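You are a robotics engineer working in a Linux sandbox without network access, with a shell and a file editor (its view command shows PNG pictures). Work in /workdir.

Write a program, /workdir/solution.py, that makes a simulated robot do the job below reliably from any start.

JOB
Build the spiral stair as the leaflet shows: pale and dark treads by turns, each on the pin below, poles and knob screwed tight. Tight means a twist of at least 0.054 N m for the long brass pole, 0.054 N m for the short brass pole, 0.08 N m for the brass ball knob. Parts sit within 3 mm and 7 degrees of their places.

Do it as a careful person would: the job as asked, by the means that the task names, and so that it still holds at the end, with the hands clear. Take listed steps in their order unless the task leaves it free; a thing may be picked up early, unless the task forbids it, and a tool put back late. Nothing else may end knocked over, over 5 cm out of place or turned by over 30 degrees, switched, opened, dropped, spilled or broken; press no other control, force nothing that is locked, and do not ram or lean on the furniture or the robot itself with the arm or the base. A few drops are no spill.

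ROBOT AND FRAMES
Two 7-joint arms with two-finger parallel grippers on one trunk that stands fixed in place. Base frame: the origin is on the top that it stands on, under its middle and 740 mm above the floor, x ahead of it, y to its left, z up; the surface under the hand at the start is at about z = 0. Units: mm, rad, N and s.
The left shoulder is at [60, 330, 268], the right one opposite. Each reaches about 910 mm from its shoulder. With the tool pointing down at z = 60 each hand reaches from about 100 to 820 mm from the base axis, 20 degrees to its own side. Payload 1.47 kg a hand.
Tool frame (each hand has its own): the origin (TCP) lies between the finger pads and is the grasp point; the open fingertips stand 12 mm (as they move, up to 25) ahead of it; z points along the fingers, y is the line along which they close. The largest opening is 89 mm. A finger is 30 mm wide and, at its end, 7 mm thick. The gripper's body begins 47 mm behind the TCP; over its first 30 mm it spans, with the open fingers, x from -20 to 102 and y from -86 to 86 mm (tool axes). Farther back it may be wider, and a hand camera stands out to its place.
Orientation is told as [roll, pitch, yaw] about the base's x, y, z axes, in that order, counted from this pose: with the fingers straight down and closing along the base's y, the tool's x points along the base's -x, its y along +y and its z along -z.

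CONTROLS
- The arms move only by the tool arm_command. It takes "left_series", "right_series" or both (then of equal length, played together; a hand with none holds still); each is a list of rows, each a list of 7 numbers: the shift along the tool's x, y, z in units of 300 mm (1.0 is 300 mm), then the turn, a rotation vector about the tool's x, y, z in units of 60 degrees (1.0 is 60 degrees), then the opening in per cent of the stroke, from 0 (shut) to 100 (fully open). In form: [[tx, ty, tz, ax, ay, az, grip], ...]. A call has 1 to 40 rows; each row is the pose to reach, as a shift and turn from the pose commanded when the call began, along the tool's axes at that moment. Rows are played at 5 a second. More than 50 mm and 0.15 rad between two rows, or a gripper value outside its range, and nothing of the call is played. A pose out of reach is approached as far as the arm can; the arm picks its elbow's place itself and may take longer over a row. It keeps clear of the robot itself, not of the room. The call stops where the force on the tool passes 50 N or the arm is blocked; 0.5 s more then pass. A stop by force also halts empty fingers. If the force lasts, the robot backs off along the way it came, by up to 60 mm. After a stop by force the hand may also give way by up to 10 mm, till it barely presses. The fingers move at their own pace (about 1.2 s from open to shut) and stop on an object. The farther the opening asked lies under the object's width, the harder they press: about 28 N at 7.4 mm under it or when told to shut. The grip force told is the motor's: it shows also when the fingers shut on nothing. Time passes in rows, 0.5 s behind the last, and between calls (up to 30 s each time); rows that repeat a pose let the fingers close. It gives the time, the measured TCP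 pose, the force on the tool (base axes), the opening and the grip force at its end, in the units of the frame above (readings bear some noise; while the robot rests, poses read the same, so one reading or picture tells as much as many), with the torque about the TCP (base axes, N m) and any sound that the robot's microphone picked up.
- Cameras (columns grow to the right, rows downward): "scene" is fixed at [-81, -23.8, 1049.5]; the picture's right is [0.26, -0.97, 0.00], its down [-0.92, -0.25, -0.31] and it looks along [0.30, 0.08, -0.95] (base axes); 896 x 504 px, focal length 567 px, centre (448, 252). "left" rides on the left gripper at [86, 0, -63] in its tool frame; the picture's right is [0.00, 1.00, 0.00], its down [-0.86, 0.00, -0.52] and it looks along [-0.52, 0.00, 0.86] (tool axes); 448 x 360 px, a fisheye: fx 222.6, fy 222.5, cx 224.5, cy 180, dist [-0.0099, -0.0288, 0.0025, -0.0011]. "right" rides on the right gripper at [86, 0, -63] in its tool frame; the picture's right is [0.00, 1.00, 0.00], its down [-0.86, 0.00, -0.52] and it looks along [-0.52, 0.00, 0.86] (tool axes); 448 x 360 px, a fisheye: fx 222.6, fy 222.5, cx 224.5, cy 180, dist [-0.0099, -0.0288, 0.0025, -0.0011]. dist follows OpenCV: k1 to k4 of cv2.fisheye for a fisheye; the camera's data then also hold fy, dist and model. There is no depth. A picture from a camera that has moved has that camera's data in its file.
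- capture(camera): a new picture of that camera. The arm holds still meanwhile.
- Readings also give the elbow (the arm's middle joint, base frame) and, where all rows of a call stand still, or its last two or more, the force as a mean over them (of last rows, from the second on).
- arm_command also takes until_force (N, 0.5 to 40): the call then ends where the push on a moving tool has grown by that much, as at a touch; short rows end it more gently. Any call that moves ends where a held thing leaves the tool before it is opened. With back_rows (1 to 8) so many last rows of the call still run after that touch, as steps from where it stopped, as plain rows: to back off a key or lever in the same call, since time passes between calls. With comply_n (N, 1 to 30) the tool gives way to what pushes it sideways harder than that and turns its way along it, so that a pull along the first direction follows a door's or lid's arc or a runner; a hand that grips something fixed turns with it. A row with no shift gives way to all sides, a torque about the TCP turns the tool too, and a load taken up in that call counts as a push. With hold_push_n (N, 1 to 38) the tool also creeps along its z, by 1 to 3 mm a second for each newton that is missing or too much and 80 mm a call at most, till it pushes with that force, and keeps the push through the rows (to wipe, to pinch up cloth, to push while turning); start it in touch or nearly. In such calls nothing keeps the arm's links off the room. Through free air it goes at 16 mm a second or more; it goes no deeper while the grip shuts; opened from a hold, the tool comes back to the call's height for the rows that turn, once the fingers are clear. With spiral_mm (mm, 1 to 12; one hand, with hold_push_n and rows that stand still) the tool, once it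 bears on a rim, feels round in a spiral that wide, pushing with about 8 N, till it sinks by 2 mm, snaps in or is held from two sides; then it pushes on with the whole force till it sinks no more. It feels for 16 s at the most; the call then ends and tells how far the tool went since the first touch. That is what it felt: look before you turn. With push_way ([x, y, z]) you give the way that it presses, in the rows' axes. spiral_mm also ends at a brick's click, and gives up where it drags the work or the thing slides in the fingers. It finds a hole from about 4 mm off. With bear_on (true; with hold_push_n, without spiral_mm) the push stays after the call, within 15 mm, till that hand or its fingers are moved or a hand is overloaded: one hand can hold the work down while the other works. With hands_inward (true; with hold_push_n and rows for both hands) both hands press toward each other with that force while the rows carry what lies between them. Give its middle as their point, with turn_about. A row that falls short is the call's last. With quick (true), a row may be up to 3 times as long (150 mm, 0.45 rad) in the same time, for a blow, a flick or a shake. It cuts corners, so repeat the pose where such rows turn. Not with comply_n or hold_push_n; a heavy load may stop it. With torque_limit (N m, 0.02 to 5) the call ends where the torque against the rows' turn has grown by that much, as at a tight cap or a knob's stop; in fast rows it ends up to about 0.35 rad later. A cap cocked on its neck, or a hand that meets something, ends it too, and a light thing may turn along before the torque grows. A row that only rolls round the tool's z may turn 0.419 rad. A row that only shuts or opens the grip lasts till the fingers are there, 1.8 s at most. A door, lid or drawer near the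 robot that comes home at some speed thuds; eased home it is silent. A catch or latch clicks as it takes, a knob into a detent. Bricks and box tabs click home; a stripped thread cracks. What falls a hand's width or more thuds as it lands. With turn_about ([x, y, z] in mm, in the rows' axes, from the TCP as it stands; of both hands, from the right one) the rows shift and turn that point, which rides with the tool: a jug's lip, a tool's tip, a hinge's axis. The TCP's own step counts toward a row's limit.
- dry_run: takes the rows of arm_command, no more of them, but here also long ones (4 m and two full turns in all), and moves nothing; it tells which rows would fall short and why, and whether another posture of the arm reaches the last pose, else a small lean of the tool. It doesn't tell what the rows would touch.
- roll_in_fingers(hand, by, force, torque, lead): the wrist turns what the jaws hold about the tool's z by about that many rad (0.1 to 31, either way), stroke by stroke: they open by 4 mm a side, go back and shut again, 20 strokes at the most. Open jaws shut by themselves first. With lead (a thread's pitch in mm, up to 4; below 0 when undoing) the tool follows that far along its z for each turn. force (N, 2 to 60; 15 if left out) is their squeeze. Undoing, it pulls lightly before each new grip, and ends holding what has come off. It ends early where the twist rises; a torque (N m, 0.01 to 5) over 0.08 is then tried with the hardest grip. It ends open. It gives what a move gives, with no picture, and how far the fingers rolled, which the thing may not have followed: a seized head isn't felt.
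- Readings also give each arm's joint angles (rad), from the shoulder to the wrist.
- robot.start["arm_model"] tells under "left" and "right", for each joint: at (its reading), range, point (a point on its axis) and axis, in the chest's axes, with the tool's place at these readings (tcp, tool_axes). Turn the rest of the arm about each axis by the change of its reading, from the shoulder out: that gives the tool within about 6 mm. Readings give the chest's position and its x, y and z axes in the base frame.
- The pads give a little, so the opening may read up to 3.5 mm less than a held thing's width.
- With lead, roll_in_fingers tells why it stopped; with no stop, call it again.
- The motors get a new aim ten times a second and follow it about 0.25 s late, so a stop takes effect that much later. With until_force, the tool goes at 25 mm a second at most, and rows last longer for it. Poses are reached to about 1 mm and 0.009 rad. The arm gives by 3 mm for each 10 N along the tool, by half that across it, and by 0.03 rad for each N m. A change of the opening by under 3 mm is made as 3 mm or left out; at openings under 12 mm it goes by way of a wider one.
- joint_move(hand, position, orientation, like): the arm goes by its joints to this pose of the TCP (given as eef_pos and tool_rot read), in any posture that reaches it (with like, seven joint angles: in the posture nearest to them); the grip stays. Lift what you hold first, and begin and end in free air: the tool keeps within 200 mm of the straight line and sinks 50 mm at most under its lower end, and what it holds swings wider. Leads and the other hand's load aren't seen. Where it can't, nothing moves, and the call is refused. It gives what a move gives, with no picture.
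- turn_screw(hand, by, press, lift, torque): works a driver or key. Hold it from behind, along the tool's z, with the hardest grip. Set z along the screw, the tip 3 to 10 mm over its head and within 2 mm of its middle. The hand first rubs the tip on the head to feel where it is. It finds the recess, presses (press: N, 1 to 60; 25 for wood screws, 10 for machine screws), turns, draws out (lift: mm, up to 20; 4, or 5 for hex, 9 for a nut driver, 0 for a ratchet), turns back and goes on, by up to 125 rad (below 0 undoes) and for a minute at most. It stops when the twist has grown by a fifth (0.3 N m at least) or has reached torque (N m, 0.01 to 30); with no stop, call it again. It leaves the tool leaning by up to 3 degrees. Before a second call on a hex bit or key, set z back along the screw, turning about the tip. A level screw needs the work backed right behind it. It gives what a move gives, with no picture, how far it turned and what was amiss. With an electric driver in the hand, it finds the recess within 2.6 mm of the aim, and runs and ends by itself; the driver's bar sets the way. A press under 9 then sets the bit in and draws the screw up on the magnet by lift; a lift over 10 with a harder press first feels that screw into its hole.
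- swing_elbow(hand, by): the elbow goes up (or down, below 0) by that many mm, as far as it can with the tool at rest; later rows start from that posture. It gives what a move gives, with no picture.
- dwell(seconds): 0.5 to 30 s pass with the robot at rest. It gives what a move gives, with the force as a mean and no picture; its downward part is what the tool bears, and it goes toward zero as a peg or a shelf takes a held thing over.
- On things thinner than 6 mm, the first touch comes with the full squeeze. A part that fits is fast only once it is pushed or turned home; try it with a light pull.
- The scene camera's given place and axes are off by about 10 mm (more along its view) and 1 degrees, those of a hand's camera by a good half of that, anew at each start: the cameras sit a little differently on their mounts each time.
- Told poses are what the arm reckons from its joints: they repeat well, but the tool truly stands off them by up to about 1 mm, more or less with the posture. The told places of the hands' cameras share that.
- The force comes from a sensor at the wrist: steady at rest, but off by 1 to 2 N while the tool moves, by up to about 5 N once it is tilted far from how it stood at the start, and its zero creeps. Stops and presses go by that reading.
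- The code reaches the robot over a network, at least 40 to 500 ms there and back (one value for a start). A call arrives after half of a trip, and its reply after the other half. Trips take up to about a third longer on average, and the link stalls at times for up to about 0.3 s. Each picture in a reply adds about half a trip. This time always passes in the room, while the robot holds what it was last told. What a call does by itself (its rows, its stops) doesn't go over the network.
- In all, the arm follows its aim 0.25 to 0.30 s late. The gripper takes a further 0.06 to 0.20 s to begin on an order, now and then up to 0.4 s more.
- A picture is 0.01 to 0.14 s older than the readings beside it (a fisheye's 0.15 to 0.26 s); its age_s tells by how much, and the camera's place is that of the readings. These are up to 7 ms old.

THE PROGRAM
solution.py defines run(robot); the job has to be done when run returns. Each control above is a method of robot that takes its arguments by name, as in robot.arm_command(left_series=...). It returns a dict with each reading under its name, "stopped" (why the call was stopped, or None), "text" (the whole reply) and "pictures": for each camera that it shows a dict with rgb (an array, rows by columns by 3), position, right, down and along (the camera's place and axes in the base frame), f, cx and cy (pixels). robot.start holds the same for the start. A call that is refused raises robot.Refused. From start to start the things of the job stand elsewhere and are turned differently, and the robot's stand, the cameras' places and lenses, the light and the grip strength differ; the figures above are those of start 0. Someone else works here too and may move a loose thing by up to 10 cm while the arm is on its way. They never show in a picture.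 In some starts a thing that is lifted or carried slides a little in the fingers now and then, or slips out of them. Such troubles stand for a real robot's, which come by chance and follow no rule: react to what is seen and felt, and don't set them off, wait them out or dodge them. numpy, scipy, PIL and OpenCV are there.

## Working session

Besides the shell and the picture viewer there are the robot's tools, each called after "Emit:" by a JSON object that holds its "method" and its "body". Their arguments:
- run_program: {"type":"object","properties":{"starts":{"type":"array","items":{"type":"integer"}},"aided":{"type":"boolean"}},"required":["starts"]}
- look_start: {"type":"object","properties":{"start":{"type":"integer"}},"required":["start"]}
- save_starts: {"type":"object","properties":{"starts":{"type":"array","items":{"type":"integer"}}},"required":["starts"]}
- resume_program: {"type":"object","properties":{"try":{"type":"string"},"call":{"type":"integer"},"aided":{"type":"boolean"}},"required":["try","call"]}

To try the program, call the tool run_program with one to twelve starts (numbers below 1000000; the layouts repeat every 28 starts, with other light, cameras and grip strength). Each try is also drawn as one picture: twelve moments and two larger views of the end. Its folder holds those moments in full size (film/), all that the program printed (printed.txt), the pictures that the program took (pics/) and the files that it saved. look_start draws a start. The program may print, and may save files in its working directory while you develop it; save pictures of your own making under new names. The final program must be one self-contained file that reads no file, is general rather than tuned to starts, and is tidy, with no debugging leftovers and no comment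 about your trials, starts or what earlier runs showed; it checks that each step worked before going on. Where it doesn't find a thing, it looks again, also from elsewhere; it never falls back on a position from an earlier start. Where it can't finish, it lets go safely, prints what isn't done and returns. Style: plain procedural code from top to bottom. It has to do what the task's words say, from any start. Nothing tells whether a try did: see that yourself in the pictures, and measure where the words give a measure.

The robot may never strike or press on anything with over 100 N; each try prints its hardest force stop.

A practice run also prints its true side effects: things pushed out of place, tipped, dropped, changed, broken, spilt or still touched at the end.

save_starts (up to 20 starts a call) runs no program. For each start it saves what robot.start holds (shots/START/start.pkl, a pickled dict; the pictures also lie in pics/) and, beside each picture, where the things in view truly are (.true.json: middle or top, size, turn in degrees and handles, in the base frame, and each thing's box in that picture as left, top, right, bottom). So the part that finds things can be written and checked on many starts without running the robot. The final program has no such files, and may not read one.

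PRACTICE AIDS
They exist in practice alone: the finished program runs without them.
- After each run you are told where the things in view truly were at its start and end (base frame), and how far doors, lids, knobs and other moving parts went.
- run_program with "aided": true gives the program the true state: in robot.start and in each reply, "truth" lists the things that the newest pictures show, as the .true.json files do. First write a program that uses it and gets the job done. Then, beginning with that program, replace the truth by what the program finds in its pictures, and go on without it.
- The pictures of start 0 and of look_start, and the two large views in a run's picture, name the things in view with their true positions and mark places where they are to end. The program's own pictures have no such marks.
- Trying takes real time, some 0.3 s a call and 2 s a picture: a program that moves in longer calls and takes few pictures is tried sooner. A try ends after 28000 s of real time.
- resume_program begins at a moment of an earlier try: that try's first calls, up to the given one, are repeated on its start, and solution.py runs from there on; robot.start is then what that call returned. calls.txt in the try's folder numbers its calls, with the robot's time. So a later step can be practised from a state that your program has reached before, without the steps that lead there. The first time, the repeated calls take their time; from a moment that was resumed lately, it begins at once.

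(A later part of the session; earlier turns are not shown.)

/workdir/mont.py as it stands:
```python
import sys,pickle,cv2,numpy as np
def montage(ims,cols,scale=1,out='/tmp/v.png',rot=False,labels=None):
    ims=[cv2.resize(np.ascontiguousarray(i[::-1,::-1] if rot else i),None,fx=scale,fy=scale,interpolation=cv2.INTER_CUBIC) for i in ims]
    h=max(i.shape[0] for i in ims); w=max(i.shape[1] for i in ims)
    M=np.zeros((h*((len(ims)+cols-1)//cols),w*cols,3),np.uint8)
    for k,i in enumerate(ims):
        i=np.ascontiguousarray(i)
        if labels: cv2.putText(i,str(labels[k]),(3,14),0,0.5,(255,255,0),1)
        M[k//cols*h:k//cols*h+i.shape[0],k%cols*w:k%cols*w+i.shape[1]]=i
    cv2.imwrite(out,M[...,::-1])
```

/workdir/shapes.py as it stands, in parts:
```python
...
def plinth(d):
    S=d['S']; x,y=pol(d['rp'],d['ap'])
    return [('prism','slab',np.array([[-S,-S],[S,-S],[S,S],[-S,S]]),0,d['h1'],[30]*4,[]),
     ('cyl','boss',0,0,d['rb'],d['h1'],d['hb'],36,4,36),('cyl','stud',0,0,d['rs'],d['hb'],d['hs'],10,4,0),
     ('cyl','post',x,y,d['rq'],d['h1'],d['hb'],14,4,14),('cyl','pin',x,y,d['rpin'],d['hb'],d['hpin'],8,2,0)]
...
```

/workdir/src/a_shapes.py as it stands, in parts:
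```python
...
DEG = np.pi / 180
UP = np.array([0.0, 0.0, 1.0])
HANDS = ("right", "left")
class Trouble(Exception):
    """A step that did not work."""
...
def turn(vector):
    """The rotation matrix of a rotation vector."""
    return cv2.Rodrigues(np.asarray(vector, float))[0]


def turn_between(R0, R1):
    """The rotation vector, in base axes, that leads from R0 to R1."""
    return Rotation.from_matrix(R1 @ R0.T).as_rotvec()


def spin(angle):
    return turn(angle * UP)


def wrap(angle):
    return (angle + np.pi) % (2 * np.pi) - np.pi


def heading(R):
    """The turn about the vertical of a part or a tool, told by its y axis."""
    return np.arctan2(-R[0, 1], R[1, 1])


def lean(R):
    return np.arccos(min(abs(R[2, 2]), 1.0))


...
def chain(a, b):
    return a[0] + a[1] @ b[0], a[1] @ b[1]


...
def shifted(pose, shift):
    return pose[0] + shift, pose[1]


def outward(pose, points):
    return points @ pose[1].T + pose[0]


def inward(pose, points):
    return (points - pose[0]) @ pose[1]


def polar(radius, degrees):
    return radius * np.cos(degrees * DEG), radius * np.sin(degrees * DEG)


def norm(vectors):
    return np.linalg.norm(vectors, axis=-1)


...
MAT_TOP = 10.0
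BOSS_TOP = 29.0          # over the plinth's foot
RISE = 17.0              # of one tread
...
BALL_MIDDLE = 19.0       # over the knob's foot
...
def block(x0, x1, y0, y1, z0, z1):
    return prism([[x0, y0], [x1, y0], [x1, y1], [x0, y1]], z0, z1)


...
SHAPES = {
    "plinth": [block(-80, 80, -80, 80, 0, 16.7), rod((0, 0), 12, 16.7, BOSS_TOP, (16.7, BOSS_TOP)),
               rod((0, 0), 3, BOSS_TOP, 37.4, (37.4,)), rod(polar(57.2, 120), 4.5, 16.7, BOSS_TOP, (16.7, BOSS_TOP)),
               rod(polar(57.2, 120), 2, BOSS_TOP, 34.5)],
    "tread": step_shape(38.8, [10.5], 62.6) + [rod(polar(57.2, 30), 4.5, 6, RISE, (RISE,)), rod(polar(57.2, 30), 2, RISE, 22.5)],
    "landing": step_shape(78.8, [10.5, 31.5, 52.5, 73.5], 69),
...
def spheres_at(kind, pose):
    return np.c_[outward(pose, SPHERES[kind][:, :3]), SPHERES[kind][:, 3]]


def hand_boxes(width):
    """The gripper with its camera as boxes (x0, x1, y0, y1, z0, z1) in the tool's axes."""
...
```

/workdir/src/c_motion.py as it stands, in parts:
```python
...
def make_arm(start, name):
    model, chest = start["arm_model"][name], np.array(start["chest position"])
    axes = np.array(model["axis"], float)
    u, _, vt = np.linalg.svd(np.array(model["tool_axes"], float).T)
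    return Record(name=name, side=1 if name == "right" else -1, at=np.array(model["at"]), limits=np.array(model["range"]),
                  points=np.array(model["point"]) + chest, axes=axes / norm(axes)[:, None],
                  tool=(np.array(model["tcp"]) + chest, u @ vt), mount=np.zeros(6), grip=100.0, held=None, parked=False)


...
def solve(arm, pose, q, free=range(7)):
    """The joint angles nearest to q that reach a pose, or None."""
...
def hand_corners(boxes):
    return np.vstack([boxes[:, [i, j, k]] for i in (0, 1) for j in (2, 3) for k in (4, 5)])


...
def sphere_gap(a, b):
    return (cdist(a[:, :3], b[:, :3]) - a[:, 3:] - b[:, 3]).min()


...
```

```bash
cd /workdir/src && cat > b_vision.py <<'E'
# ---------------------------------------------------------------- pictures

COLOUR_MIX = np.array([[0.3, 0.4, 0.2], [1.5, -1.5, 0], [0.5, 0.5, -1]], np.float32)


def edge_field(colour, floor=1.5):
    """Each pixel's edge direction, as the cosine and sine of its double; strong and weak edges count alike."""
    gx, gy = (cv2.Sobel(colour, cv2.CV_32F, dx, 1 - dx, scale=1 / 8) for dx in (1, 0))
    xx, yy, xy = (gx * gx).sum(2), (gy * gy).sum(2), (gx * gy).sum(2)
    return np.dstack([xx - yy, 2 * xy]) / (cv2.GaussianBlur(xx + yy, (0, 0), 1.0) + (xx + yy) + 2 * floor ** 2)[..., None] * 2


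def make_view(picture, arm):
    """A hand camera's picture with all that is needed to lay outlines over it."""
    rgb = np.asarray(picture["rgb"], np.float32)
    u, _, vt = np.linalg.svd(np.array([picture["right"], picture["down"], picture["along"]], float).T)
    even = cv2.GaussianBlur(16 * np.sqrt(rgb + 4) @ COLOUR_MIX.T, (0, 0), 0.6)
    field = edge_field(even, 2.5)
    view = Record(arm=arm, tool=arm.pose, rgb=rgb, colour=rgb @ COLOUR_MIX.T, even=even, field=field,
                  soft_field=cv2.GaussianBlur(field, (0, 0), 1.3), told=(np.array(picture["position"], float), u @ vt),
                  focus=np.array([picture["f"], picture.get("fy", picture["f"])]), lens=np.array(picture["dist"]),
                  centre=np.array([picture["cx"], picture["cy"]]), hand=[block(*box) for box in hand_boxes(arm.width)[:10]])
    mount_view(view)
    view.open = np.zeros(rgb.shape[:2], np.uint8)
    cv2.circle(view.open, tuple(int(c) for c in view.centre), 219, 1, -1)
    view.open[:3] = view.open[305:] = 0
    for box in hand_boxes(arm.width)[:8]:
        uv = project(view, outward(view.tool, hand_corners(box[None] + [-1, 1, -1, 1, 0, 1])))
        cv2.fillConvexPoly(view.open, cv2.convexHull(np.round(uv).astype(np.int32)), 0)
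    return view


def mount_view(view):
    view.eye, view.axes = chain(view.told, (view.arm.mount[:3], turn(view.arm.mount[3:])))


def project(view, points):
    X = (points - view.eye) @ view.axes
    r = np.maximum(np.hypot(X[..., 0], X[..., 1]), 1e-9)
    angle = np.arctan2(r, X[..., 2])
    a2, k = np.minimum(angle, 1.35) ** 2, view.lens
    return X[..., :2] * (angle * (1 + a2 * (k[0] + a2 * (k[1] + a2 * (k[2] + a2 * k[3])))) / r)[..., None] * view.focus + view.centre


def sample(image, uv, how=cv2.INTER_LINEAR):
    """An image's values at a table of pixel positions."""
    uv = uv.astype(np.float32)
    return cv2.remap(image, uv[..., 0], uv[..., 1], how)


def in_sight(view, uv):
    return sample(view.open, uv.reshape(-1, uv.shape[-2], 2), cv2.INTER_NEAREST).reshape(uv.shape[:-1]) > 0


# ---------------------------------------------------------------- outlines

def outline(solids, eye, spacing):
    """Points and directions along a shape's edges and silhouettes, as seen from the eye."""
    points, ways = [], []

    def line(a, b):
        a, b = np.array(a, float), np.array(b, float)
        count = int(norm(b - a) / spacing) + 1
        points.append(a + (np.arange(count)[:, None] + 0.5) / count * (b - a))
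        ways.append(np.tile((b - a) / norm(b - a), (count, 1)))

    def ring(middle, r, u, v):
        angles = np.linspace(0, 2 * np.pi, int(2 * np.pi * r / spacing) + 3, endpoint=False)[:, None]
        points.append(middle + r * (np.cos(angles) * u + np.sin(angles) * v))
        ways.append(np.cos(angles) * v - np.sin(angles) * u)

    for s in solids:
        if s.form == "prism":
            for a, b in zip(s.corners, np.roll(s.corners, -1, 0)):
                line([*a, s.z0], [*b, s.z0])
                line([*a, s.z1], [*b, s.z1])
        elif s.form == "ball":
            sight = (eye - s.middle) / norm(eye - s.middle)
            u = np.cross(sight, [0.02, 0.01, 1])
            sine = s.r / norm(eye - s.middle)
            ring(s.middle + sight * s.r * sine, s.r * np.sqrt(1 - sine ** 2), u / norm(u), np.cross(sight, u) / norm(u))
        else:
            for z in s.rims:
                ring(np.array([*s.xy, z]), s.r, *np.eye(3)[:2])
            toward = eye[:2] - s.xy
            if s.form == "rod" and norm(toward) > s.r:
                for angle in np.arctan2(toward[1], toward[0]) + np.array([-1, 1]) * np.arccos(s.r / norm(toward)):
                    xy = s.xy + polar(s.r, angle / DEG)
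                    line([*xy, s.z0], [*xy, s.z1])
    return np.vstack(points), np.vstack(ways)


def hidden(solids, points, eye, grow):
    """Which points a shape, grown by that much, hides from the eye."""
    sight, out = eye - points, np.zeros(len(points), bool)
    climb = np.where(abs(sight[:, 2]) < 1e-9, 1e-9, sight[:, 2])
    for s in solids:
        if s.form == "ball":
            t = np.clip(((s.middle - points) * sight).sum(1) / (sight * sight).sum(1), 0, 1)
            out |= norm(points + t[:, None] * sight - s.middle) < s.r + grow
        elif s.form != "rim":
            ta, tb = (s.z0 - grow - points[:, 2]) / climb, (s.z1 + grow - points[:, 2]) / climb
            first, last = np.maximum(np.minimum(ta, tb), 0), np.minimum(np.maximum(ta, tb), 1)
            if s.form == "rod":
                offset, way = points[:, :2] - s.xy, sight[:, :2]
                t = np.clip(-(offset * way).sum(1) / np.maximum((way * way).sum(1), 1e-9), first, np.maximum(first, last))
                out |= (first < last) & (norm(offset + t[:, None] * way) < s.r + grow)
            else:
                sides = np.roll(s.corners, -1, 0) - s.corners
                normals = sides[:, ::-1] * [1, -1] / norm(sides)[:, None]
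                rate = sight[:, :2] @ normals.T
                rate[abs(rate) < 1e-9] = 1e-9
                t = ((normals * s.corners).sum(1) + grow - points[:, :2] @ normals.T) / rate
                out |= np.maximum(first, np.where(rate < 0, t, 0).max(1)) < np.minimum(last, np.where(rate > 0, t, 1).min(1))
    return out


def seen_edges(view, group, pose, blockers=()):
    """The visible edge points of a group of (kind, pose within the group), with their pixels and normals."""
    members = [(kind, chain(pose, inner)) for kind, inner in group]
    points, ways = [], []
    for kind, where in members:
        eye = inward(where, view.eye)
        p, w = outline(SHAPES[kind], eye, max(norm(eye) / 110, 1.0))
        own = ~hidden(SHAPES[kind], p, eye, -0.12)
        p, w = outward(where, p[own]), w[own] @ where[1].T
        free = np.ones(len(p), bool)
        for other_kind, other in members + list(blockers):
            if other is not where:
                free &= ~hidden(SHAPES[other_kind], inward(other, p), inward(other, view.eye), 0.3)
        points.append(p[free])
        ways.append(w[free])
    points, ways = np.vstack(points), np.vstack(ways)
    if not len(points):
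        return points, points[:, :2], points[:, :2]
    uv = project(view, points)
    along = project(view, points + 0.1 * ways) - uv
    keep = in_sight(view, uv) & (norm(along) * norm(points - view.eye) > 0.03 * view.focus[0])
    return points[keep], uv[keep], along[keep, ::-1] * [1, -1] / norm(along[keep])[:, None]


def nearest_edges(view, uv, normals, reach):
    """How many pixels along each normal the picture's edge lies, and how much that counts."""
    steps = np.arange(-reach - 1, reach + 1.01, 0.5)
    lines = uv[:, None] + steps[:, None] * normals[:, None]
    aside = 0.8 * normals[:, None, ::-1] * [-1, 1]
    profile = sum(sample(view.colour, lines + k * aside, cv2.INTER_CUBIC) for k in (-1, 0, 1)) / 3
    slope = norm(profile[:, 2:] - profile[:, :-2])
    peaks = np.where((slope[:, 1:-1] >= slope[:, 2:]) & (slope[:, 1:-1] > slope[:, :-2]), slope[:, 1:-1], 0)
    best = (peaks * np.exp(-0.5 * (steps[2:-2] / (0.8 * reach)) ** 2)).argmax(1)
    before, top, after = (slope[np.arange(len(uv)), best + k] for k in range(3))
    offsets = steps[best + 2] + 0.25 * (before - after) / np.minimum(before - 2 * top + after, -1e-6)
    return np.where(peaks.max(1) > 0, offsets, 0), np.clip((np.where(peaks.max(1) > 0, top, 0) - 3) / 20, 0, 1)


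def pixel_rates(view, points, normals):
    """How far each point's picture moves along its normal for a mm along x, y and z."""
    uv = project(view, points)
    return np.stack([((project(view, points + 0.1 * e) - uv) * normals).sum(1) / 0.1 for e in np.eye(3)], 1)


def agreement(field, uv, normals):
    """How well the picture's edges at these pixels run the way the outline does, from -1 to 1."""
    values = sample(field, uv.reshape(-1, uv.shape[-2], 2)).reshape(uv.shape)
    return values[..., 0] * (normals[..., 0] ** 2 - normals[..., 1] ** 2) + values[..., 1] * 2 * normals[..., 0] * normals[..., 1]


def alone(kind):
    return [(kind, (np.zeros(3), np.eye(3)))]


def quality(views, group, pose, blockers=()):
    """The share of an outline that the pictures bear out."""
    total, count = 0.0, 20
    for view in views:
        _, uv, normals = seen_edges(view, group, pose, blockers)
        if len(uv):
            total, count = total + agreement(view.field, uv, normals).sum(), count + len(uv)
    return total / count


def fit(views, group, pose, freedom, reaches=(5, 3, 2, 1.5), blockers=(), expected=None):
    """Shift and turn an outline onto the pictures' edges. Freedom is how far from the expected pose
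    it may be along and about x, y and z."""
    expected = expected or pose
    pull = np.diag(0.5 / np.array(freedom, float) ** 2)
    for reach in reaches:
        rows, offsets, weights = [np.zeros((0, 6))], [[]], [[]]
        for view in views:
            points, uv, normals = seen_edges(view, group, pose, blockers)
            if len(points):
                rates = pixel_rates(view, points, normals)
                offset, weight = nearest_edges(view, uv, normals, reach)
                rows.append(np.c_[rates, np.cross(points - pose[0], rates)])
                offsets.append(offset)
                weights.append(weight)
        J, offsets, weights = np.vstack(rows), np.concatenate(offsets), np.concatenate(weights)
        back, change = np.r_[expected[0] - pose[0], turn_between(pose[1], expected[1])], np.zeros(6)
        for width in (2, 1, 0.5, 0.5):
            w = weights / (1 + ((offsets - J @ change) / max(width * reach / 3, 0.3)) ** 2)
            change = np.linalg.solve(J.T @ (J * w[:, None]) + pull, J.T @ (w * offsets) + pull @ back)
        pose = pose[0] + change[:3], turn(change[3:]) @ pose[1]
    return pose


def likeliest(views, kind, poses, count):
    """The few of many poses whose outlines lie best on the pictures, none much like another."""
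    places, turns = np.array([p for p, _ in poses]), np.array([R for _, R in poses])
    points, ways = FACES[kind]
    points, ways = places[:, None] + points @ turns.transpose(0, 2, 1), ways @ turns.transpose(0, 2, 1)
    scores = 0
    for view in views:
        uv = project(view, points)
        along = project(view, points + 0.1 * ways) - uv
        normals = along[..., ::-1] * [1, -1] / np.maximum(norm(along), 1e-9)[..., None]
        scores = scores + (agreement(view.soft_field, uv, normals) * in_sight(view, uv)).sum(1)
    chosen = []
    for _ in range(count):
        best = scores.argmax()
        chosen.append(poses[best])
        scores[norm(points - points[best]).max(1) < 5] = -np.inf
    return chosen


def upper_edges(solids):
    """The edges that show from above, with thin rods as lines: enough to compare many poses quickly."""
    eye = np.array([1.0, 1.0, 1e4])
    points, ways = outline([s for s in solids if s.form != "ball"], eye, 4.0)
    keep = ~hidden(solids, points, eye, -0.12) & (points[:, 2] > 1) & (ways[:, 2] < 0.5)
    rods = [[*s.xy, z] for s in solids if s.form == "rod" and s.r < 2 for z in np.arange(s.z0 + 6, s.z1, 6)]
    return np.vstack([points[keep], *rods]), np.vstack([ways[keep], *[UP] * len(rods)])


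FACES = {kind: upper_edges(SHAPES[kind]) for kind in ("plinth", "tread", "landing")}


# ---------------------------------------------------------------- finding the parts

CELL = 1.5   # of the plans that are searched for round and for brass things
LEVEL = (50, 50, 0.3, 0.002, 0.002, 1)
LOOSE = (50, 50, 10, 0.2, 0.2, 1)


def ring_kernel(radii):
    y, x = np.mgrid[-11:12, -11:12] * CELL
    band = sum(np.exp(-0.5 * ((np.hypot(x, y) - r) / 1.1) ** 2) / r for r in radii)
    angle = 2 * np.arctan2(y, x)
    return [(band * wave(angle) / band.sum()).astype(np.float32) for wave in (np.cos, np.sin)]


def plan(views, area, z, radii=None):
    """Over an area (x0, x1, y0, y1) at a height: how well rings of these radii show, or else how brassy it is."""
    x, y = np.meshgrid(np.arange(area[0], area[1], CELL), np.arange(area[2], area[3], CELL))
    cells = np.dstack([x, y, np.full_like(x, z)])
    total, weights = np.zeros(x.shape), np.full(x.shape, 0.3)
    for view in views:
        uv = project(view, cells)
        slant = norm(cells[..., :2] - view.eye[:2]) / (view.eye[2] - z)
        weight = cv2.erode(in_sight(view, uv).astype(np.uint8), np.ones((9, 9))) * np.clip(1.5 - slant, 0, 1) ** 2
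        if radii:
            field = edge_field(sample(view.even, uv), 2.5)
            value = sum(cv2.filter2D(field[..., i], -1, kernel) for i, kernel in enumerate(ring_kernel(radii)))
        else:
            rgb = sample(view.rgb, uv) + 6
            value = cv2.erode(cv2.GaussianBlur(np.log(rgb[..., 1] / rgb[..., 2]), (0, 0), 1), np.ones((3, 3)))
        total, weights = total + weight * value, weights + weight
    return total / weights


def peaks(values, area, count):
    """The places of a plan's highest peaks."""
    values = values.astype(np.float32)
    rows, columns = np.nonzero(values == cv2.dilate(values, np.ones((15, 15))))
    order = np.argsort(-values[rows, columns])[:count]
    return np.c_[area[0] + columns[order] * CELL, area[2] + rows[order] * CELL]


def best_views(views, point, count=3):
    """The views that show a point and its surroundings best."""
    around = point + np.array([[0, 0, 0], [0, 0, 0], [35, 0, 0], [-35, 0, 0], [0, 35, 0], [0, -35, 0]])
    merits = [in_sight(v, project(v, around)).mean() ** 2 * (v.eye - point)[2] / norm(v.eye - point) ** 2 for v in views]
    return [views[i] for i in np.argsort(merits)[::-1][:count] if merits[i] > 0.25 * max(merits)]


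def best_fit(views, kind, guesses, freedom, blockers=()):
    """The part that comes of the best of several guesses."""
    poses = [fit(views, alone(kind), guess, freedom, blockers=blockers) for guess in guesses]
    marks = [quality(views, alone(kind), pose, blockers) for pose in poses]
    return Record(kind=kind, pose=poses[int(np.argmax(marks))], quality=max(marks))


def find_plinth(views, area):
    found = []
    for xy in peaks(plan(views, area, MAT_TOP + BOSS_TOP, [12]) + plan(views, area, MAT_TOP + BOSS_TOP), area, 6):
        near = best_views(views, np.array([*xy, 30]), 1)
        guesses = [(np.array([*xy, MAT_TOP]), spin(a)) for a in np.arange(0, 360, 2) * DEG]
        found += [best_fit(near, "plinth", likeliest(near, "plinth", guesses, 5), (50, 50, 5, 0.02, 0.02, 1))] if near else []
    return max(found, key=lambda part: part.quality, default=None)


def calibrate(views, plinth):
    """Work out how a hand's camera really sits, from the plinth as seen from several sides. Returns the plinth's pose."""
    arm, sightings = views[0].arm, []
    for view in views:
        guesses = [shifted(plinth, [dx, dy, 0]) for dx in range(-14, 15, 2) for dy in range(-14, 15, 2)]
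        seen = best_fit([view], "plinth", likeliest([view], "plinth", guesses, 2), (50, 50, 8, 0.02, 0.02, 0.05))
        points, uv, normals = seen_edges(view, alone("plinth"), seen.pose)
        if len(uv) > 150 and seen.quality > 0.3:
            offsets, weights = nearest_edges(view, uv, normals, 1.5)
            sightings.append((view, inward(seen.pose, points), uv + offsets[:, None] * normals, normals, weights))
    if len(sightings) < 2:
        raise Trouble(f"the {arm.name} camera does not make out the plinth")
    pose = np.array([*plinth[0][:2], MAT_TOP]), spin(heading(plinth[1]))
    pull = np.diag([0, 0, 0] + [0.1] * 3 + [3e4] * 3)
    for width in (20, 5, 2, 1, 0.5, 0.4, 0.4):
        matrix, wish = pull.copy(), -pull @ np.r_[0, 0, 0, arm.mount]
        for view, own, targets, normals, weights in sightings:
            points = outward(pose, own)
            rates, offsets = pixel_rates(view, points, normals), ((targets - project(view, points)) * normals).sum(1)
            J = np.c_[rates[:, :2], np.cross(points - pose[0], rates)[:, 2], -rates @ view.axes, -np.cross(points - view.eye, rates) @ view.axes]
            w = weights / (1 + (offsets / width) ** 2)
            matrix, wish = matrix + J.T @ (J * w[:, None]), wish + J.T @ (w * offsets)
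        change = np.linalg.solve(matrix, wish)
        pose, arm.mount = (pose[0] + [*change[:2], 0], spin(change[2]) @ pose[1]), arm.mount + change[3:]
        for view in views:
            mount_view(view)
    return pose


LEANS = [np.eye(3)] + [turn(np.array([*polar(size * DEG, way), 0])) for size in (9, 17) for way in range(0, 360, 60)]


def step_at(views, top, kinds, blockers):
    """The tread or landing whose hub's top is about here."""
    near, found = best_views(views, top), []
    for kind in kinds if near else ():
        guesses = [(top - RISE * tip[:, 2], tip @ spin(a)) for a in np.arange(0, 360, 4) * DEG for tip in LEANS]
        found.append(best_fit(near, kind, likeliest(near, kind, guesses, 2), LOOSE, blockers))
    return max(found, key=lambda part: part.quality, default=None)


def brightness(views, part):
    """How light a step's plate is against the rest of the pictures."""
    spots = outward(part.pose, np.array([[*polar(r, a), 6] for r in (24, 32, 40, 48) for a in (2, 10, 18, 26)]))
    values = []
    for view in best_views(views, spots.mean(0)):
        uv = project(view, spots)
        seen = in_sight(view, uv)
        if seen.any():
            values.append(np.median(sample(view.rgb, uv[None])[0, seen, 1]) / np.median(view.rgb[view.open > 0, 1]))
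    return np.median(values) if values else np.nan


def find_steps(views, area, known, count, blockers=()):
    """Treads and landings in an area, other than the known parts."""
    layers = {z: plan(views, area, z, [6.4, 12]) for z in (RISE, RISE + MAT_TOP / 2, RISE + MAT_TOP)}
    found = []
    for xy in peaks(np.max(list(layers.values()), 0), area, count):
        cell = int(round((xy[1] - area[2]) / CELL)), int(round((xy[0] - area[0]) / CELL))
        top = np.array([*xy, max(layers, key=lambda z: layers[z][cell])])
        if all(norm(top[:2] - part.pose[0][:2]) > 20 for part in known + found):
            part = step_at(views, top, ("tread", "landing"), blockers)
            if part and part.quality > GOOD:
                part.brightness = brightness(views, part)
                found.append(part)
    return found


def knob_guesses(middle):
    lying = [spin(a) @ turn([0, 81 * DEG, 0]) for a in np.arange(0, 360, 30) * DEG]
    return [(middle - BALL_MIDDLE * R[:, 2], R) for R in lying] + [(middle + [0, 0, 4 - BALL_MIDDLE], np.eye(3))]


def find_knob(views, area, known, blockers=()):
    found = []
    for xy in peaks(plan(views, area, 21) + plan(views, area, 21, [12]), area, 8):
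        middle = np.array([*xy, 21])
        near = best_views(views, middle)
        if near and all(sphere_gap(spheres_at(part.kind, part.pose), np.array([[*middle, 0]])) > 3 for part in known):
            found.append(best_fit(near, "knob", knob_guesses(middle), (8, 8, 6, 0.3, 0.3, 0.3), blockers))
    return max(found, key=lambda part: part.quality, default=None)


def find_pole(views, area, kind, known, blockers=()):
    found = []
    for xy in peaks(np.min([plan(views, area, z) for z in (45, 65, 85)], 0), area, 5):
        foot = np.array([*xy, MAT_TOP])
        near = best_views(views, foot + 70 * UP, 4)
        if near and all(norm(xy - part.pose[0][:2]) > 15 for part in known):
            found.append(best_fit(near, kind, [(foot, np.eye(3))], (8, 8, 2, 0.02, 0.02, 0.001), blockers))
    return max(found, key=lambda part: part.quality, default=None)


GOOD = 0.0
E
cd /workdir; cat > dev.py <<'E'
import sys,glob,pickle,time,types,numpy as np,cv2
sys.path.insert(0,'/workdir')
from mont import montage
def lib(parts=('a_shapes','b_vision','c_motion')):
    src=''.join(open(f'/workdir/src/{p}.py').read() for p in parts); open('/tmp/lib_.py','w').write(src)
    sys.path.insert(0,'/tmp'); import lib_; return lib_
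def load_survey(S,f):
    D,T=pickle.load(open(f,'rb')); arms={h:S.Record(name=h,mount=np.zeros(6)) for h in S.HANDS}; V=[]
    for d in D:
        a=arms[d['hand']]; a.pose=d['tool']; a.width=d['width']; V.append(S.make_view(d['pic'],a))
    return V,T,arms
def draw(S,view,items,scale=3,pad=14,size=None,gam=0.8,centre=None):
    """items: list of (group,pose[,blockers])"""
    U=[S.seen_edges(view,*it)[1] for it in items]; uv=np.vstack(U)
    if not len(uv): return np.zeros((10,10,3),np.uint8)
    lo=np.maximum(uv.min(0)-pad,0).astype(int); hi=np.minimum(uv.max(0)+pad,[448,360]).astype(int)
    im=(255*(view.rgb[lo[1]:hi[1],lo[0]:hi[0]]/255.)**gam).astype(np.uint8)
    if size: scale=size/max(im.shape[:2])
    im=cv2.resize(im,None,fx=scale,fy=scale,interpolation=cv2.INTER_CUBIC)
    for u,c in zip(U,[(255,0,255),(0,255,255),(0,255,0)]*20):
        for q in (u-lo+.5)*scale-.5: cv2.circle(im,tuple(np.round(q*4).astype(int)),3,c,-1,cv2.LINE_AA,2)
    return im[::-1,::-1]
E
cat > /tmp/c.py <<'E'
import sys; sys.path.insert(0,'/workdir')
from dev import *
S=lib(); from lib_ import *
for f in sorted(glob.glob('runs/*/survey.pkl')):
    t=time.time(); V,T,arms=load_survey(S,f)
    pl=find_plinth(V[:1],(150,480,-300,130)); tp=[t_['centre'] for t_ in T if 'plinth' in t_['name']][0]
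    print(f[5:16],tp[:2],pl.pose[0].round(1),round(heading(pl.pose[1])/DEG,1),round(pl.quality,2),end=' ')
    for h in HANDS:
        p=calibrate([v for v in V if v.arm.name==h],pl.pose); print('\n    ',h,(p[0][:2]-tp[:2]).round(2),round(heading(p[1])/DEG,2),arms[h].mount[:3].round(1),(arms[h].mount[3:]/DEG).round(2),end='')
    print(round(time.time()-t,1))
E
export OMP_NUM_THREADS=1; python /tmp/c.py
```

```text
016_start5/ [325.0, -180.0] [ 325.2 -179.1    2.5] -1.0 0.82 
     right [-0.08  1.22] 0.12 [-2.7 -1.2 -4.3] [-0.57  0.39 -0.95]
     left [0.55 0.4 ] -0.19 [-5.   0.2  3.6] [-0.99  0.05  0.75]0.9
017_start18 [325.0, 20.0] [320.9  23.6  10.7] 0.5 0.78 
     right [-0.79  1.46] 0.02 [ 1.3 -5.   2.2] [-0.82  0.08  0.48]
     left [ 1.22 -0.3 ] 0.31 [-2.2 -5.8  0.7] [-0.25 -0.1  -0.3 ]0.9
019_start0/ [325.0, 20.0] [318.7  27.9  16.2] 0.3 0.79 
     right [-0.45 -0.08] 0.08 [ 4.6 -1.5  8.3] [-0.96  0.03  0.3 ]
     left [-1.23  0.26] 0.07 [0.5 0.  4.2] [ 0.29  0.01 -0.08]0.9
019_start11 [275.0, -30.0] [279.  -28.    6.1] 0.5 0.79 
     right [-0.84 -0.79] 0.24 [-5.8 -2.9 -3.1] [-1.16 -0.01  0.31]
     left [-0.35  0.63] -0.24 [ 2.  -5.6 -9.4] [-0.53  0.26 -0.33]0.9
019_start15 [325.0, 20.0] [320.6  12.3   2.6] -0.5 0.81 
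     right [-1.56 -0.11] -0.06 [ 3.  -7.4 -5.2] [ 0.09  0.08 -0.17]
     left [ 1.06 -0.08] -0.27 [ 0.4 -6.5 -6.7] [-0.93  0.4  -0.28]0.9
019_start17 [325.0, -80.0] [322.9 -75.2   7.2] -0.4 0.71 
     right [0.28 1.26] -0.04 [ 2.7  0.8 -0.3] [-0.57  0.07 -0.29]
     left [-0.38 -0.68] 0.13 [-4.   5.1 -1. ] [ 0.22  0.34 -0.24]0.9
019_start27 [325.0, 20.0] [332.6  23.9  13.6] -0.2 0.83 
     right [0.35 0.11] 0.01 [-6.9 -4.1  5. ] [-0.86 -0.07 -0.04]
     left [-0.74  0.06] 0.31 [-1.7 -0.6  9.4] [-0.09  0.24 -0.73]0.9
019_start8/ [325.0, -80.0] [324.9 -82.    4.6] -0.2 0.8 
     right [-0.43  0.16] 0.17 [-0.6 -4.7 -3.5] [-0.61  0.04  0.03]
     left [ 0.33 -0.94] -0.06 [ 0.9 -6.8  2.7] [-0.11 -0.1   0.37]0.9
```

```bash
cd /workdir; cat > /tmp/c.py <<'E'
import sys; sys.path.insert(0,'/workdir')
from dev import *
S=lib(); from lib_ import *
ims=[]
for f in sorted(glob.glob('runs/*/survey.pkl')):
    t=time.time(); V,T,arms=load_survey(S,f)
    pl=find_plinth(V[:1],(150,480,-300,130))
    for h in HANDS:
        vs=[v for v in V if v.arm.name==h]; p=calibrate(vs,pl.pose)
        X,Z=np.meshgrid(np.arange(-30,30,.28),np.arange(-40,25,.28))
        im=np.mean([sample(v.rgb,project(v,outward(v.tool,np.dstack([X,X*0+44.5,Z]))),cv2.INTER_CUBIC) for v in vs],0)
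        im=(255*(np.clip(im,0,255)/255)**.5).astype(np.uint8)
        for x in (-16,0,16): im[::4,int((x+30)/.28)]=(0,255,255)
        for z in (0,12): im[int((z+40)/.28),::4]=(0,255,255)
        ims.append(im)
montage(ims,8)
E
export OMP_NUM_THREADS=1; python /tmp/c.py
```

```text
(no output)
```

View /tmp/v.png

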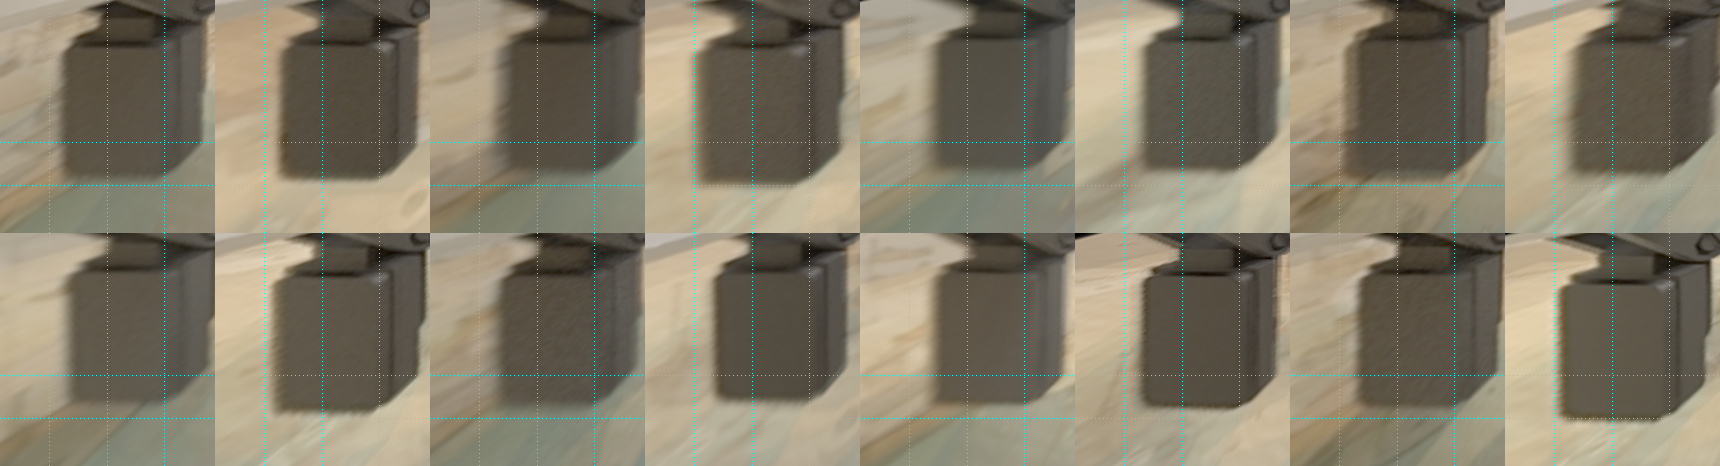

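```bash
cd /workdir; cat > /tmp/d.py <<'E'
import sys; sys.path.insert(0,'/workdir')
from dev import *
S=lib(); from lib_ import *
out={}
for f in sorted(glob.glob('runs/*/survey.pkl')):
    t=time.time(); V,T,arms=load_survey(S,f)
    pl=find_plinth(V[:1],(150,480,-300,130))
    ps=[calibrate([v for v in V if v.arm.name==h],pl.pose) for h in HANDS]; pl.pose=(ps[0][0]+ps[1][0])/2,ps[0][1]
    x,y=pl.pose[0][:2]; area=(x-230,x+260,y-470,y+470)
    st=find_steps(V,area,[pl],24,[('plinth',pl.pose)]); t1=time.time()-t
    L=[]
    for p in st:
        c=outward(p.pose,np.array([28,15.4,32.] if p.kind=='tread' else [28,27.5,35])); tt=min(T,key=lambda t:norm(np.array(t['centre'][:2])-c[:2])); e=c-tt['centre']
        ok=norm(e)<8 and p.kind in tt['name']
        L.append((p.quality,f"{p.quality:.2f}"+(f"{tt['name'][0]}{p.brightness:.1f}({norm(e):.0f},{wrap(heading(p.pose[1])-tt['yaw']*DEG)/DEG:.0f}"+(f",t{lean(p.pose[1])/DEG:.0f}/{tt['tilt']:.0f}" if tt['tilt'] or lean(p.pose[1])>0.03 else '')+")" if ok else 'X')))
    good=[p for p in st if p.quality>0.42]
    print(f[5:16],len(good),round(t1,1),' '.join(l for q,l in sorted(L)[::-1][:15]))
    known=good+[pl]; bl=[(p.kind,p.pose) for p in known]
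    for kind in ('long pole','short pole','knob'):
        p=find_knob(V,area,known) if kind=='knob' else find_pole(V,area,kind,known)
        tt=[t for t in T if kind.split()[0] in t['name']][0]; c=outward(p.pose,np.array([0,0,{'knob':15.5,'long pole':64,'short pole':47.5}[kind]]))
        print('     ',kind,round(p.quality,2),(c-tt['centre']).round(1),round(lean(p.pose[1])/DEG,1),end=''); known.append(p)
    print(round(time.time()-t,1)); out[f]=[(p.kind,p.pose) for p in known],{h:arms[h].mount for h in HANDS}
pickle.dump(out,open('/tmp/found.pkl','wb'))
E
export OMP_NUM_THREADS=1; python /tmp/d.py
```

```text
016_start5/ 12 9.5 0.88p1.6(2,0) 0.82d0.8(1,0) 0.82p1.6(2,0) 0.81p1.6(1,-0) 0.79d0.7(2,0) 0.79d0.5(3,1) 0.78p1.6(1,0) 0.73d0.6(2,1,t10/9) 0.73p1.5(3,0) 0.72p1.3(3,-0) 0.71r0.5(3,1) 0.64d0.5(2,1) 0.34X 0.32X 0.31X
      long pole 0.53 [ 0.3 -1.2 -0.8] 0.9      short pole 0.45 [1.6 0.1 0.5] 1.4      knob 0.68 [ 0.9 -0.9  1.8] 57.111.6
017_start18 12 9.6 0.84p1.5(1,1) 0.83p1.4(3,0) 0.81d0.8(1,0) 0.78p1.5(3,0) 0.77d0.4(1,1) 0.74p1.7(1,1) 0.73d0.7(1,1) 0.69p1.4(1,0) 0.68d0.6(1,1) 0.62d0.6(4,1,t6/9) 0.61X 0.54p1.6(2,0) 0.35X 0.33X 0.32X
      long pole 0.57 [ 1.5  1.  -0.4] 0.7      short pole 0.44 [ 0.1  0.  -0.1] 0.4      knob 0.57 [0.4 1.  0.3] 75.911.6
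019_start0/ 12 8.9 0.81p1.3(2,0) 0.81p1.4(1,-0) 0.81p1.5(1,0) 0.81d0.4(2,0) 0.79p1.8(2,-0) 0.74d0.6(2,-2,t19/19) 0.73d0.5(2,0) 0.73d0.4(1,-0) 0.72p1.6(1,0) 0.71p1.5(2,-0) 0.70r0.4(1,1) 0.67d0.8(1,2,t3/0) 0.38X 0.37X 0.33X
      long pole 0.56 [-0.5  0.4 -0.4] 0.8      short pole 0.45 [-2.   0.7 -0.7] 1.4      knob 0.64 [-1.5 -0.1 -0.7] 80.410.9
019_start11 12 9.5 0.85p1.3(1,0) 0.85p1.5(2,1) 0.83d0.8(1,-0) 0.83p1.6(4,1,t2/0) 0.79d0.5(3,1) 0.79d0.8(1,0) 0.78p1.6(1,0) 0.77p1.6(1,0) 0.72p1.6(2,0,t2/0) 0.72d0.4(1,0) 0.71d0.7(4,1) 0.61r0.3(3,0) 0.41X 0.37X 0.36X
      long pole 0.61 [0.2 0.9 1.3] 1.2      short pole 0.5 [ 0.   1.4 -0.9] 0.3      knob 0.76 [0.8 1.7 0.4] 84.811.8
019_start15 13 9.2 0.87p1.3(2,0) 0.87p1.3(1,0) 0.81p1.7(1,0) 0.79d0.7(1,0) 0.79d0.7(3,-0) 0.79d0.5(3,-0) 0.74d0.6(1,0) 0.74p1.6(3,0,t5/0) 0.72p1.5(2,0) 0.70d0.9(1,0) 0.64r0.5(6,0,t2/0) 0.56p1.6(3,-1,t10/12) 0.46X 0.33X 0.30X
      long pole 0.64 [2.  0.5 0.2] 1.1      short pole 0.5 [ 1.6  0.3 -1.6] 1.0      knob 0.8 [ 1.  -0.1 -0.5] 3.211.2
019_start17 13 9.3 0.90p1.6(3,0) 0.84d0.7(2,0) 0.82d0.8(4,0) 0.82p1.5(3,-0) 0.81p1.7(2,0) 0.78p1.6(4,0) 0.76d0.5(2,0) 0.73d0.4(2,1) 0.72p1.5(2,-0) 0.69p1.7(2,-0) 0.67r0.5(2,-0) 0.62d0.7(1,-0) 0.43X 0.39X 0.35X
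      long pole 0.27 [-55.8  -0.2  -1.1] 1.0      short pole 0.1 [ 3.200e+01 -8.116e+02 -3.000e-01] 0.1      knob 0.69 [-0.4 -2.  -1.6] 4.811.5
019_start27 12 9.4 0.88p1.5(1,0) 0.86p1.4(3,0) 0.84p1.3(1,0) 0.84p1.6(2,1) 0.80d0.6(2,0) 0.80d0.7(1,1) 0.78d0.6(1,0) 0.77d0.5(1,1,t18/18) 0.76d0.9(2,1) 0.75p1.7(2,0) 0.69r0.5(1,-0) 0.61p1.6(2,1,t7/8) 0.39d0.5(5,-156,t24/18) 0.38X 0.34X
      long pole 0.62 [-0.3  0.9  1.1] 0.9      short pole 0.52 [-1.2  1.1  0. ] 0.9      knob 0.79 [-1.6  0.4  1.1] 65.911.5
019_start8/ 12 9.6 0.92p1.6(2,0) 0.89p1.5(2,0) 0.86p1.6(1,0) 0.81d0.6(3,0) 0.80d1.0(1,1) 0.79p1.6(2,0) 0.78d0.5(3,0) 0.76p1.6(1,-0) 0.74d0.7(2,1) 0.71p1.5(2,1,t15/13) 0.69r0.5(2,0) 0.68d0.4(1,-2,t14/13) 0.37X 0.31X 0.30X
      long pole 0.64 [ 2.2  0.2 -0.1] 1.1      short pole 0.51 [ 0.5 -0.9 -0.5] 0.2      knob 0.79 [ 0.4 -1.  -0.5] 80.311.8
```

```bash
cd /workdir; cat > /tmp/e.py <<'E'
import sys; sys.path.insert(0,'/workdir')
from dev import *
S=lib(); from lib_ import *
F=pickle.load(open('/tmp/found.pkl','rb')); out={}
def bundle(V,parts,arm,pervew=0):
    parts=[[k,(np.array([*p[0][:2],10.]),spin(heading(p[1])))] for k,p in parts if k in('tread','plinth') and abs(p[0][2]-10)<3 and lean(p[1])<0.06]
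    n=len(parts); m=len(V); dv=np.zeros((m,3))
    for reach in (3,2,2,1.5,1.5,1.5):
        N=6+3*n+3*m; M=np.eye(N)*1e-3; w_=np.zeros(N); res=[]
        M[6+3*n:,6+3*n:]+=np.eye(3*m)*(pervew or 1e6); w_[6+3*n:]=-(pervew or 1e6)*dv.ravel()
        for j,v in enumerate(V):
            mount_view(v); v.eye=v.eye+dv[j]
            for i,(k,p) in enumerate(parts):
                P,uv,nr=seen_edges(v,alone(k),p)
                if len(P)<30: continue
                r=pixel_rates(v,P,nr); o,w=nearest_edges(v,uv,nr,reach); w=w/(1+(o/max(reach/4,.35))**2)
                J=np.zeros((len(P),N)); J[:,:6]=np.c_[-r@v.axes,-np.cross(P-v.eye,r)@v.axes]; J[:,6+3*i:9+3*i]=np.c_[r[:,:2],np.cross(P-p[0],r)[:,2]]; J[:,6+3*n+3*j:9+3*n+3*j]=-r
                M+=J.T@(J*w[:,None]); w_+=J.T@(w*o); res.append(abs(o))
        c=np.linalg.solve(M,w_); arm.mount=arm.mount+c[:6]; dv+=c[6+3*n:].reshape(-1,3)
        for i,pt in enumerate(parts): d=c[6+3*i:9+3*i]; pt[1]=(pt[1][0]+[*d[:2],0],spin(d[2])@pt[1][1])
    return np.median(np.concatenate(res)),dv
A=[]
for f,(parts,mounts) in F.items():
    V,T,arms=load_survey(S,f)
    for h in HANDS:
        a=arms[h]; a.mount=mounts[h].copy(); vs=[v for v in V if v.arm is a]
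        r,dv=bundle(vs,parts,a,20.); print(f[5:16],h,round(r,2),a.mount[:3].round(1),(a.mount[3:]/DEG).round(2),'was',mounts[h][:3].round(1),(mounts[h][3:]/DEG).round(2),abs(dv).max().round(1)); A.append(a.mount)
    out[f]={h:arms[h].mount for h in HANDS}
A=np.array(A); A[:,3:]/=DEG; print(A.mean(0).round(2),A.std(0).round(2)); pickle.dump(out,open('/tmp/mounts.pkl','wb'))
E
export OMP_NUM_THREADS=1; python /tmp/e.py
```

```text
016_start5/ right 0.2 [-1.9  0.3 -3.7] [-0.41  0.25 -1.  ] was [-2.7 -1.2 -4.3] [-0.57  0.39 -0.95] 0.6
016_start5/ left 0.29 [-4.2  3.7  5.4] [-0.24 -0.09  0.63] was [-5.   0.2  3.6] [-0.99  0.05  0.75] 0.6
017_start18 right 0.29 [ 0.8 -2.7  2.9] [-0.3   0.18  0.58] was [ 1.3 -5.   2.2] [-0.82  0.08  0.48] 0.3
017_start18 left 0.3 [ 0.3 -4.9  1.2] [-0.07 -0.72 -0.23] was [-2.2 -5.8  0.7] [-0.25 -0.1  -0.3 ] 0.3
019_start0/ right 0.3 [4.8 0.4 9.9] [-0.5  -0.05  0.45] was [ 4.6 -1.5  8.3] [-0.96  0.03  0.3 ] 0.2
019_start0/ left 0.33 [1.  0.4 4.9] [ 0.33 -0.11 -0.01] was [0.5 0.  4.2] [ 0.29  0.01 -0.08] 0.1
019_start11 right 0.23 [-4.  -0.4 -1.3] [-0.61 -0.46  0.37] was [-5.8 -2.9 -3.1] [-1.16 -0.01  0.31] 0.5
019_start11 left 0.26 [ 2.1 -3.5 -9. ] [-0.09  0.27 -0.29] was [ 2.  -5.6 -9.4] [-0.53  0.26 -0.33] 0.3
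019_start15 right 0.28 [ 2.9 -5.  -4. ] [ 0.56  0.11 -0.04] was [ 3.  -7.4 -5.2] [ 0.09  0.08 -0.17] 0.4
019_start15 left 0.24 [ 1.1 -4.7 -6.3] [-0.57  0.26 -0.22] was [ 0.4 -6.5 -6.7] [-0.93  0.4  -0.28] 0.5
019_start17 right 0.35 [2.7 1.9 0.5] [-0.38  0.05 -0.3 ] was [ 2.7  0.8 -0.3] [-0.57  0.07 -0.29] 0.3
019_start17 left 0.24 [-3.9  4.3  0.6] [-0.06  0.31 -0.2 ] was [-4.   5.1 -1. ] [ 0.22  0.34 -0.24] 0.4
019_start27 right 0.27 [-6.9 -1.3  6.2] [-0.22 -0.02 -0.02] was [-6.9 -4.1  5. ] [-0.86 -0.07 -0.04] 0.4
019_start27 left 0.21 [-0.1  1.4 10.4] [ 0.36 -0.16 -0.63] was [-1.7 -0.6  9.4] [-0.09  0.24 -0.73] 0.5
019_start8/ right 0.23 [-0.7 -2.1 -2.6] [-0.1   0.09  0.07] was [-0.6 -4.7 -3.5] [-0.61  0.04  0.03] 0.6
019_start8/ left 0.2 [ 2.9 -4.5  3. ] [ 0.31 -0.6   0.45] was [ 0.9 -6.8  2.7] [-0.11 -0.1   0.37] 0.5
[-0.19 -1.04  1.13 -0.12 -0.04 -0.02] [3.12 2.95 5.33 0.34 0.3  0.43]
```

```bash
cd /workdir; cat > /tmp/c.py <<'E'
import sys; sys.path.insert(0,'/workdir')
from dev import *
S=lib(); from lib_ import *
M=pickle.load(open('/tmp/mounts.pkl','rb'))
ims=[]; acc={1:[],-1:[]}; raw=[]
for f in M:
    V,T,arms=load_survey(S,f)
    for h in HANDS:
        arms[h].mount=M[f][h]; vs=[v for v in V if v.arm.name==h]
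        for v in vs: mount_view(v)
        X,Z=np.meshgrid(np.arange(-30,35,.15),np.arange(-40,25,.15))
        for s in (1,-1):
            im=np.mean([sample(v.rgb,project(v,outward(v.tool,np.dstack([X,X*0+44.5*s,Z]))),cv2.INTER_CUBIC) for v in vs],0); acc[s].append(im)
        if '8/' in f and h=='left': raw=[cv2.resize((255*(vs[0].rgb[215:345,a:a+130]/255)**.5).astype(np.uint8),(434,434),interpolation=cv2.INTER_CUBIC)[::-1,::-1] for a in (50,270)]
for s in (1,-1):
    im=(255*(np.clip(np.mean(acc[s],0),0,255)/255)**.5).astype(np.uint8)
    for x in (-16,0,16): im[::4,int((x+30)/.15)]=(0,255,255)
    for z in (0,12): im[int((z+40)/.15),::4]=(0,255,255)
    ims.append(im)
montage(ims+raw,4); print([v.width if 0 else d['width'] for d in pickle.load(open(f,'rb'))[0]])
E
export OMP_NUM_THREADS=1; python /tmp/c.py
```

```text
[88.8, 88.8, 88.8, 88.8, 88.8, 88.8, 88.8, 88.8, 88.8, 88.8, 88.8]
```

View /tmp/v.png

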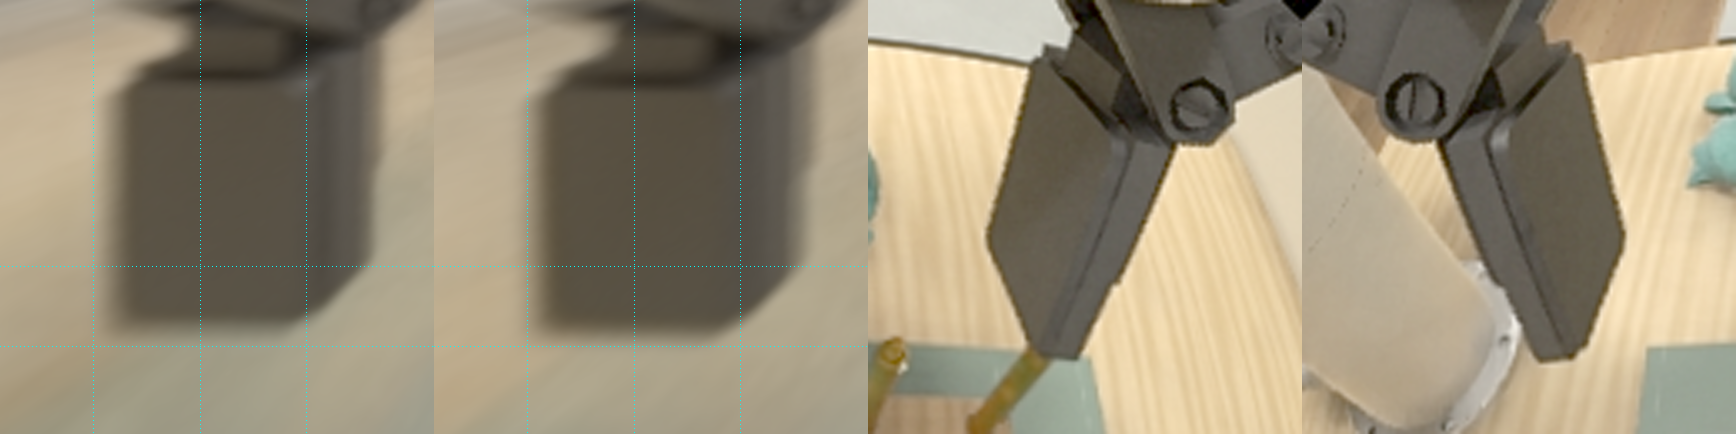

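```bash
cd /workdir; cat > /tmp/c.py <<'E'
import sys; sys.path.insert(0,'/workdir')
from dev import *
S=lib(); from lib_ import *
M=pickle.load(open('/tmp/mounts.pkl','rb'))
seg=np.array([[[-15,44.4,-22],[-15,44.4,-8]],[[-15,44.4,-8],[-15,44.4,7]],[[-11,44.4,12],[0,44.4,12]],[[0,44.4,12],[11,44.4,12]],[[15,46,12],[15,50,12]],[[15,51.4,9],[15,51.4,-2]]],float)
seg=np.vstack([seg,seg*[1,-1,1]]); s=np.linspace(0,1,8)[:,None,None]
P=(seg[:,0]+s*(seg[:,1]-seg[:,0])).transpose(1,0,2).reshape(-1,3); W=np.repeat(seg[:,1]-seg[:,0],8,0); W/=norm(W)[:,None]
O=[];J=[]
for f in M:
    V,T,arms=load_survey(S,f)
    for h in HANDS:
        arms[h].mount=M[f][h]; vs=[v for v in V if v.arm.name==h]; o=[]
        for v in vs:
            mount_view(v); Q=outward(v.tool,P); uv=project(v,Q); al=project(v,outward(v.tool,P+.1*W))-uv; n=al[:,::-1]*[1,-1]/norm(al)[:,None]
            of,w=nearest_edges(v,uv,n,4); o.append(np.where(w>.3,of,np.nan)); r=pixel_rates(v,Q,n)@v.tool[1]
        O.append(np.nanmedian(np.array(o).reshape(len(vs),-1,8).transpose(1,0,2).reshape(12,-1),1))
O=np.array(O); np.set_printoptions(precision=2,suppress=True,linewidth=150); print(O.mean(0),O.std(0)); r=r.reshape(12,8,3).mean(1); print(r[:6])
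t=np.linalg.lstsq(r,(O-O.mean(0)).T,rcond=None)[0].T; print(t.T, (O-O.mean(0)-t@r.T).std())
E
export OMP_NUM_THREADS=1; python /tmp/c.py 2>&1 | grep -v Warn
```

```text
[-1.3  -1.13 -2.36 -2.4  -2.56  1.62  0.03  0.14  1.51  1.45  2.54 -0.5 ] [1.15 1.04 0.84 0.68 0.84 0.96 1.02 0.95 0.94 0.89 0.86 1.06]
[[-0.74 -1.84 -0.  ]
 [-0.7  -1.72 -0.  ]
 [-0.   -1.53  0.9 ]
 [-0.   -1.63  0.96]
 [ 1.43 -0.    1.46]
 [ 1.18  1.77 -0.  ]]
[[ 0.4   0.1   0.51  0.27 -0.11 -0.4  -0.77 -0.6   0.17  0.05  0.26  0.6  -0.2  -0.27  0.16 -0.18]
 [-0.22 -0.15 -0.59 -0.54  0.5   0.79 -0.44  0.19 -0.6  -0.48  0.33  0.67  0.46  0.76 -0.25 -0.44]
 [ 0.2   0.74 -0.46  0.28 -0.63 -0.09  0.43  0.15 -0.91 -0.14  0.    0.28  0.24 -0.06 -0.56  0.54]] 0.31887336535122784
```

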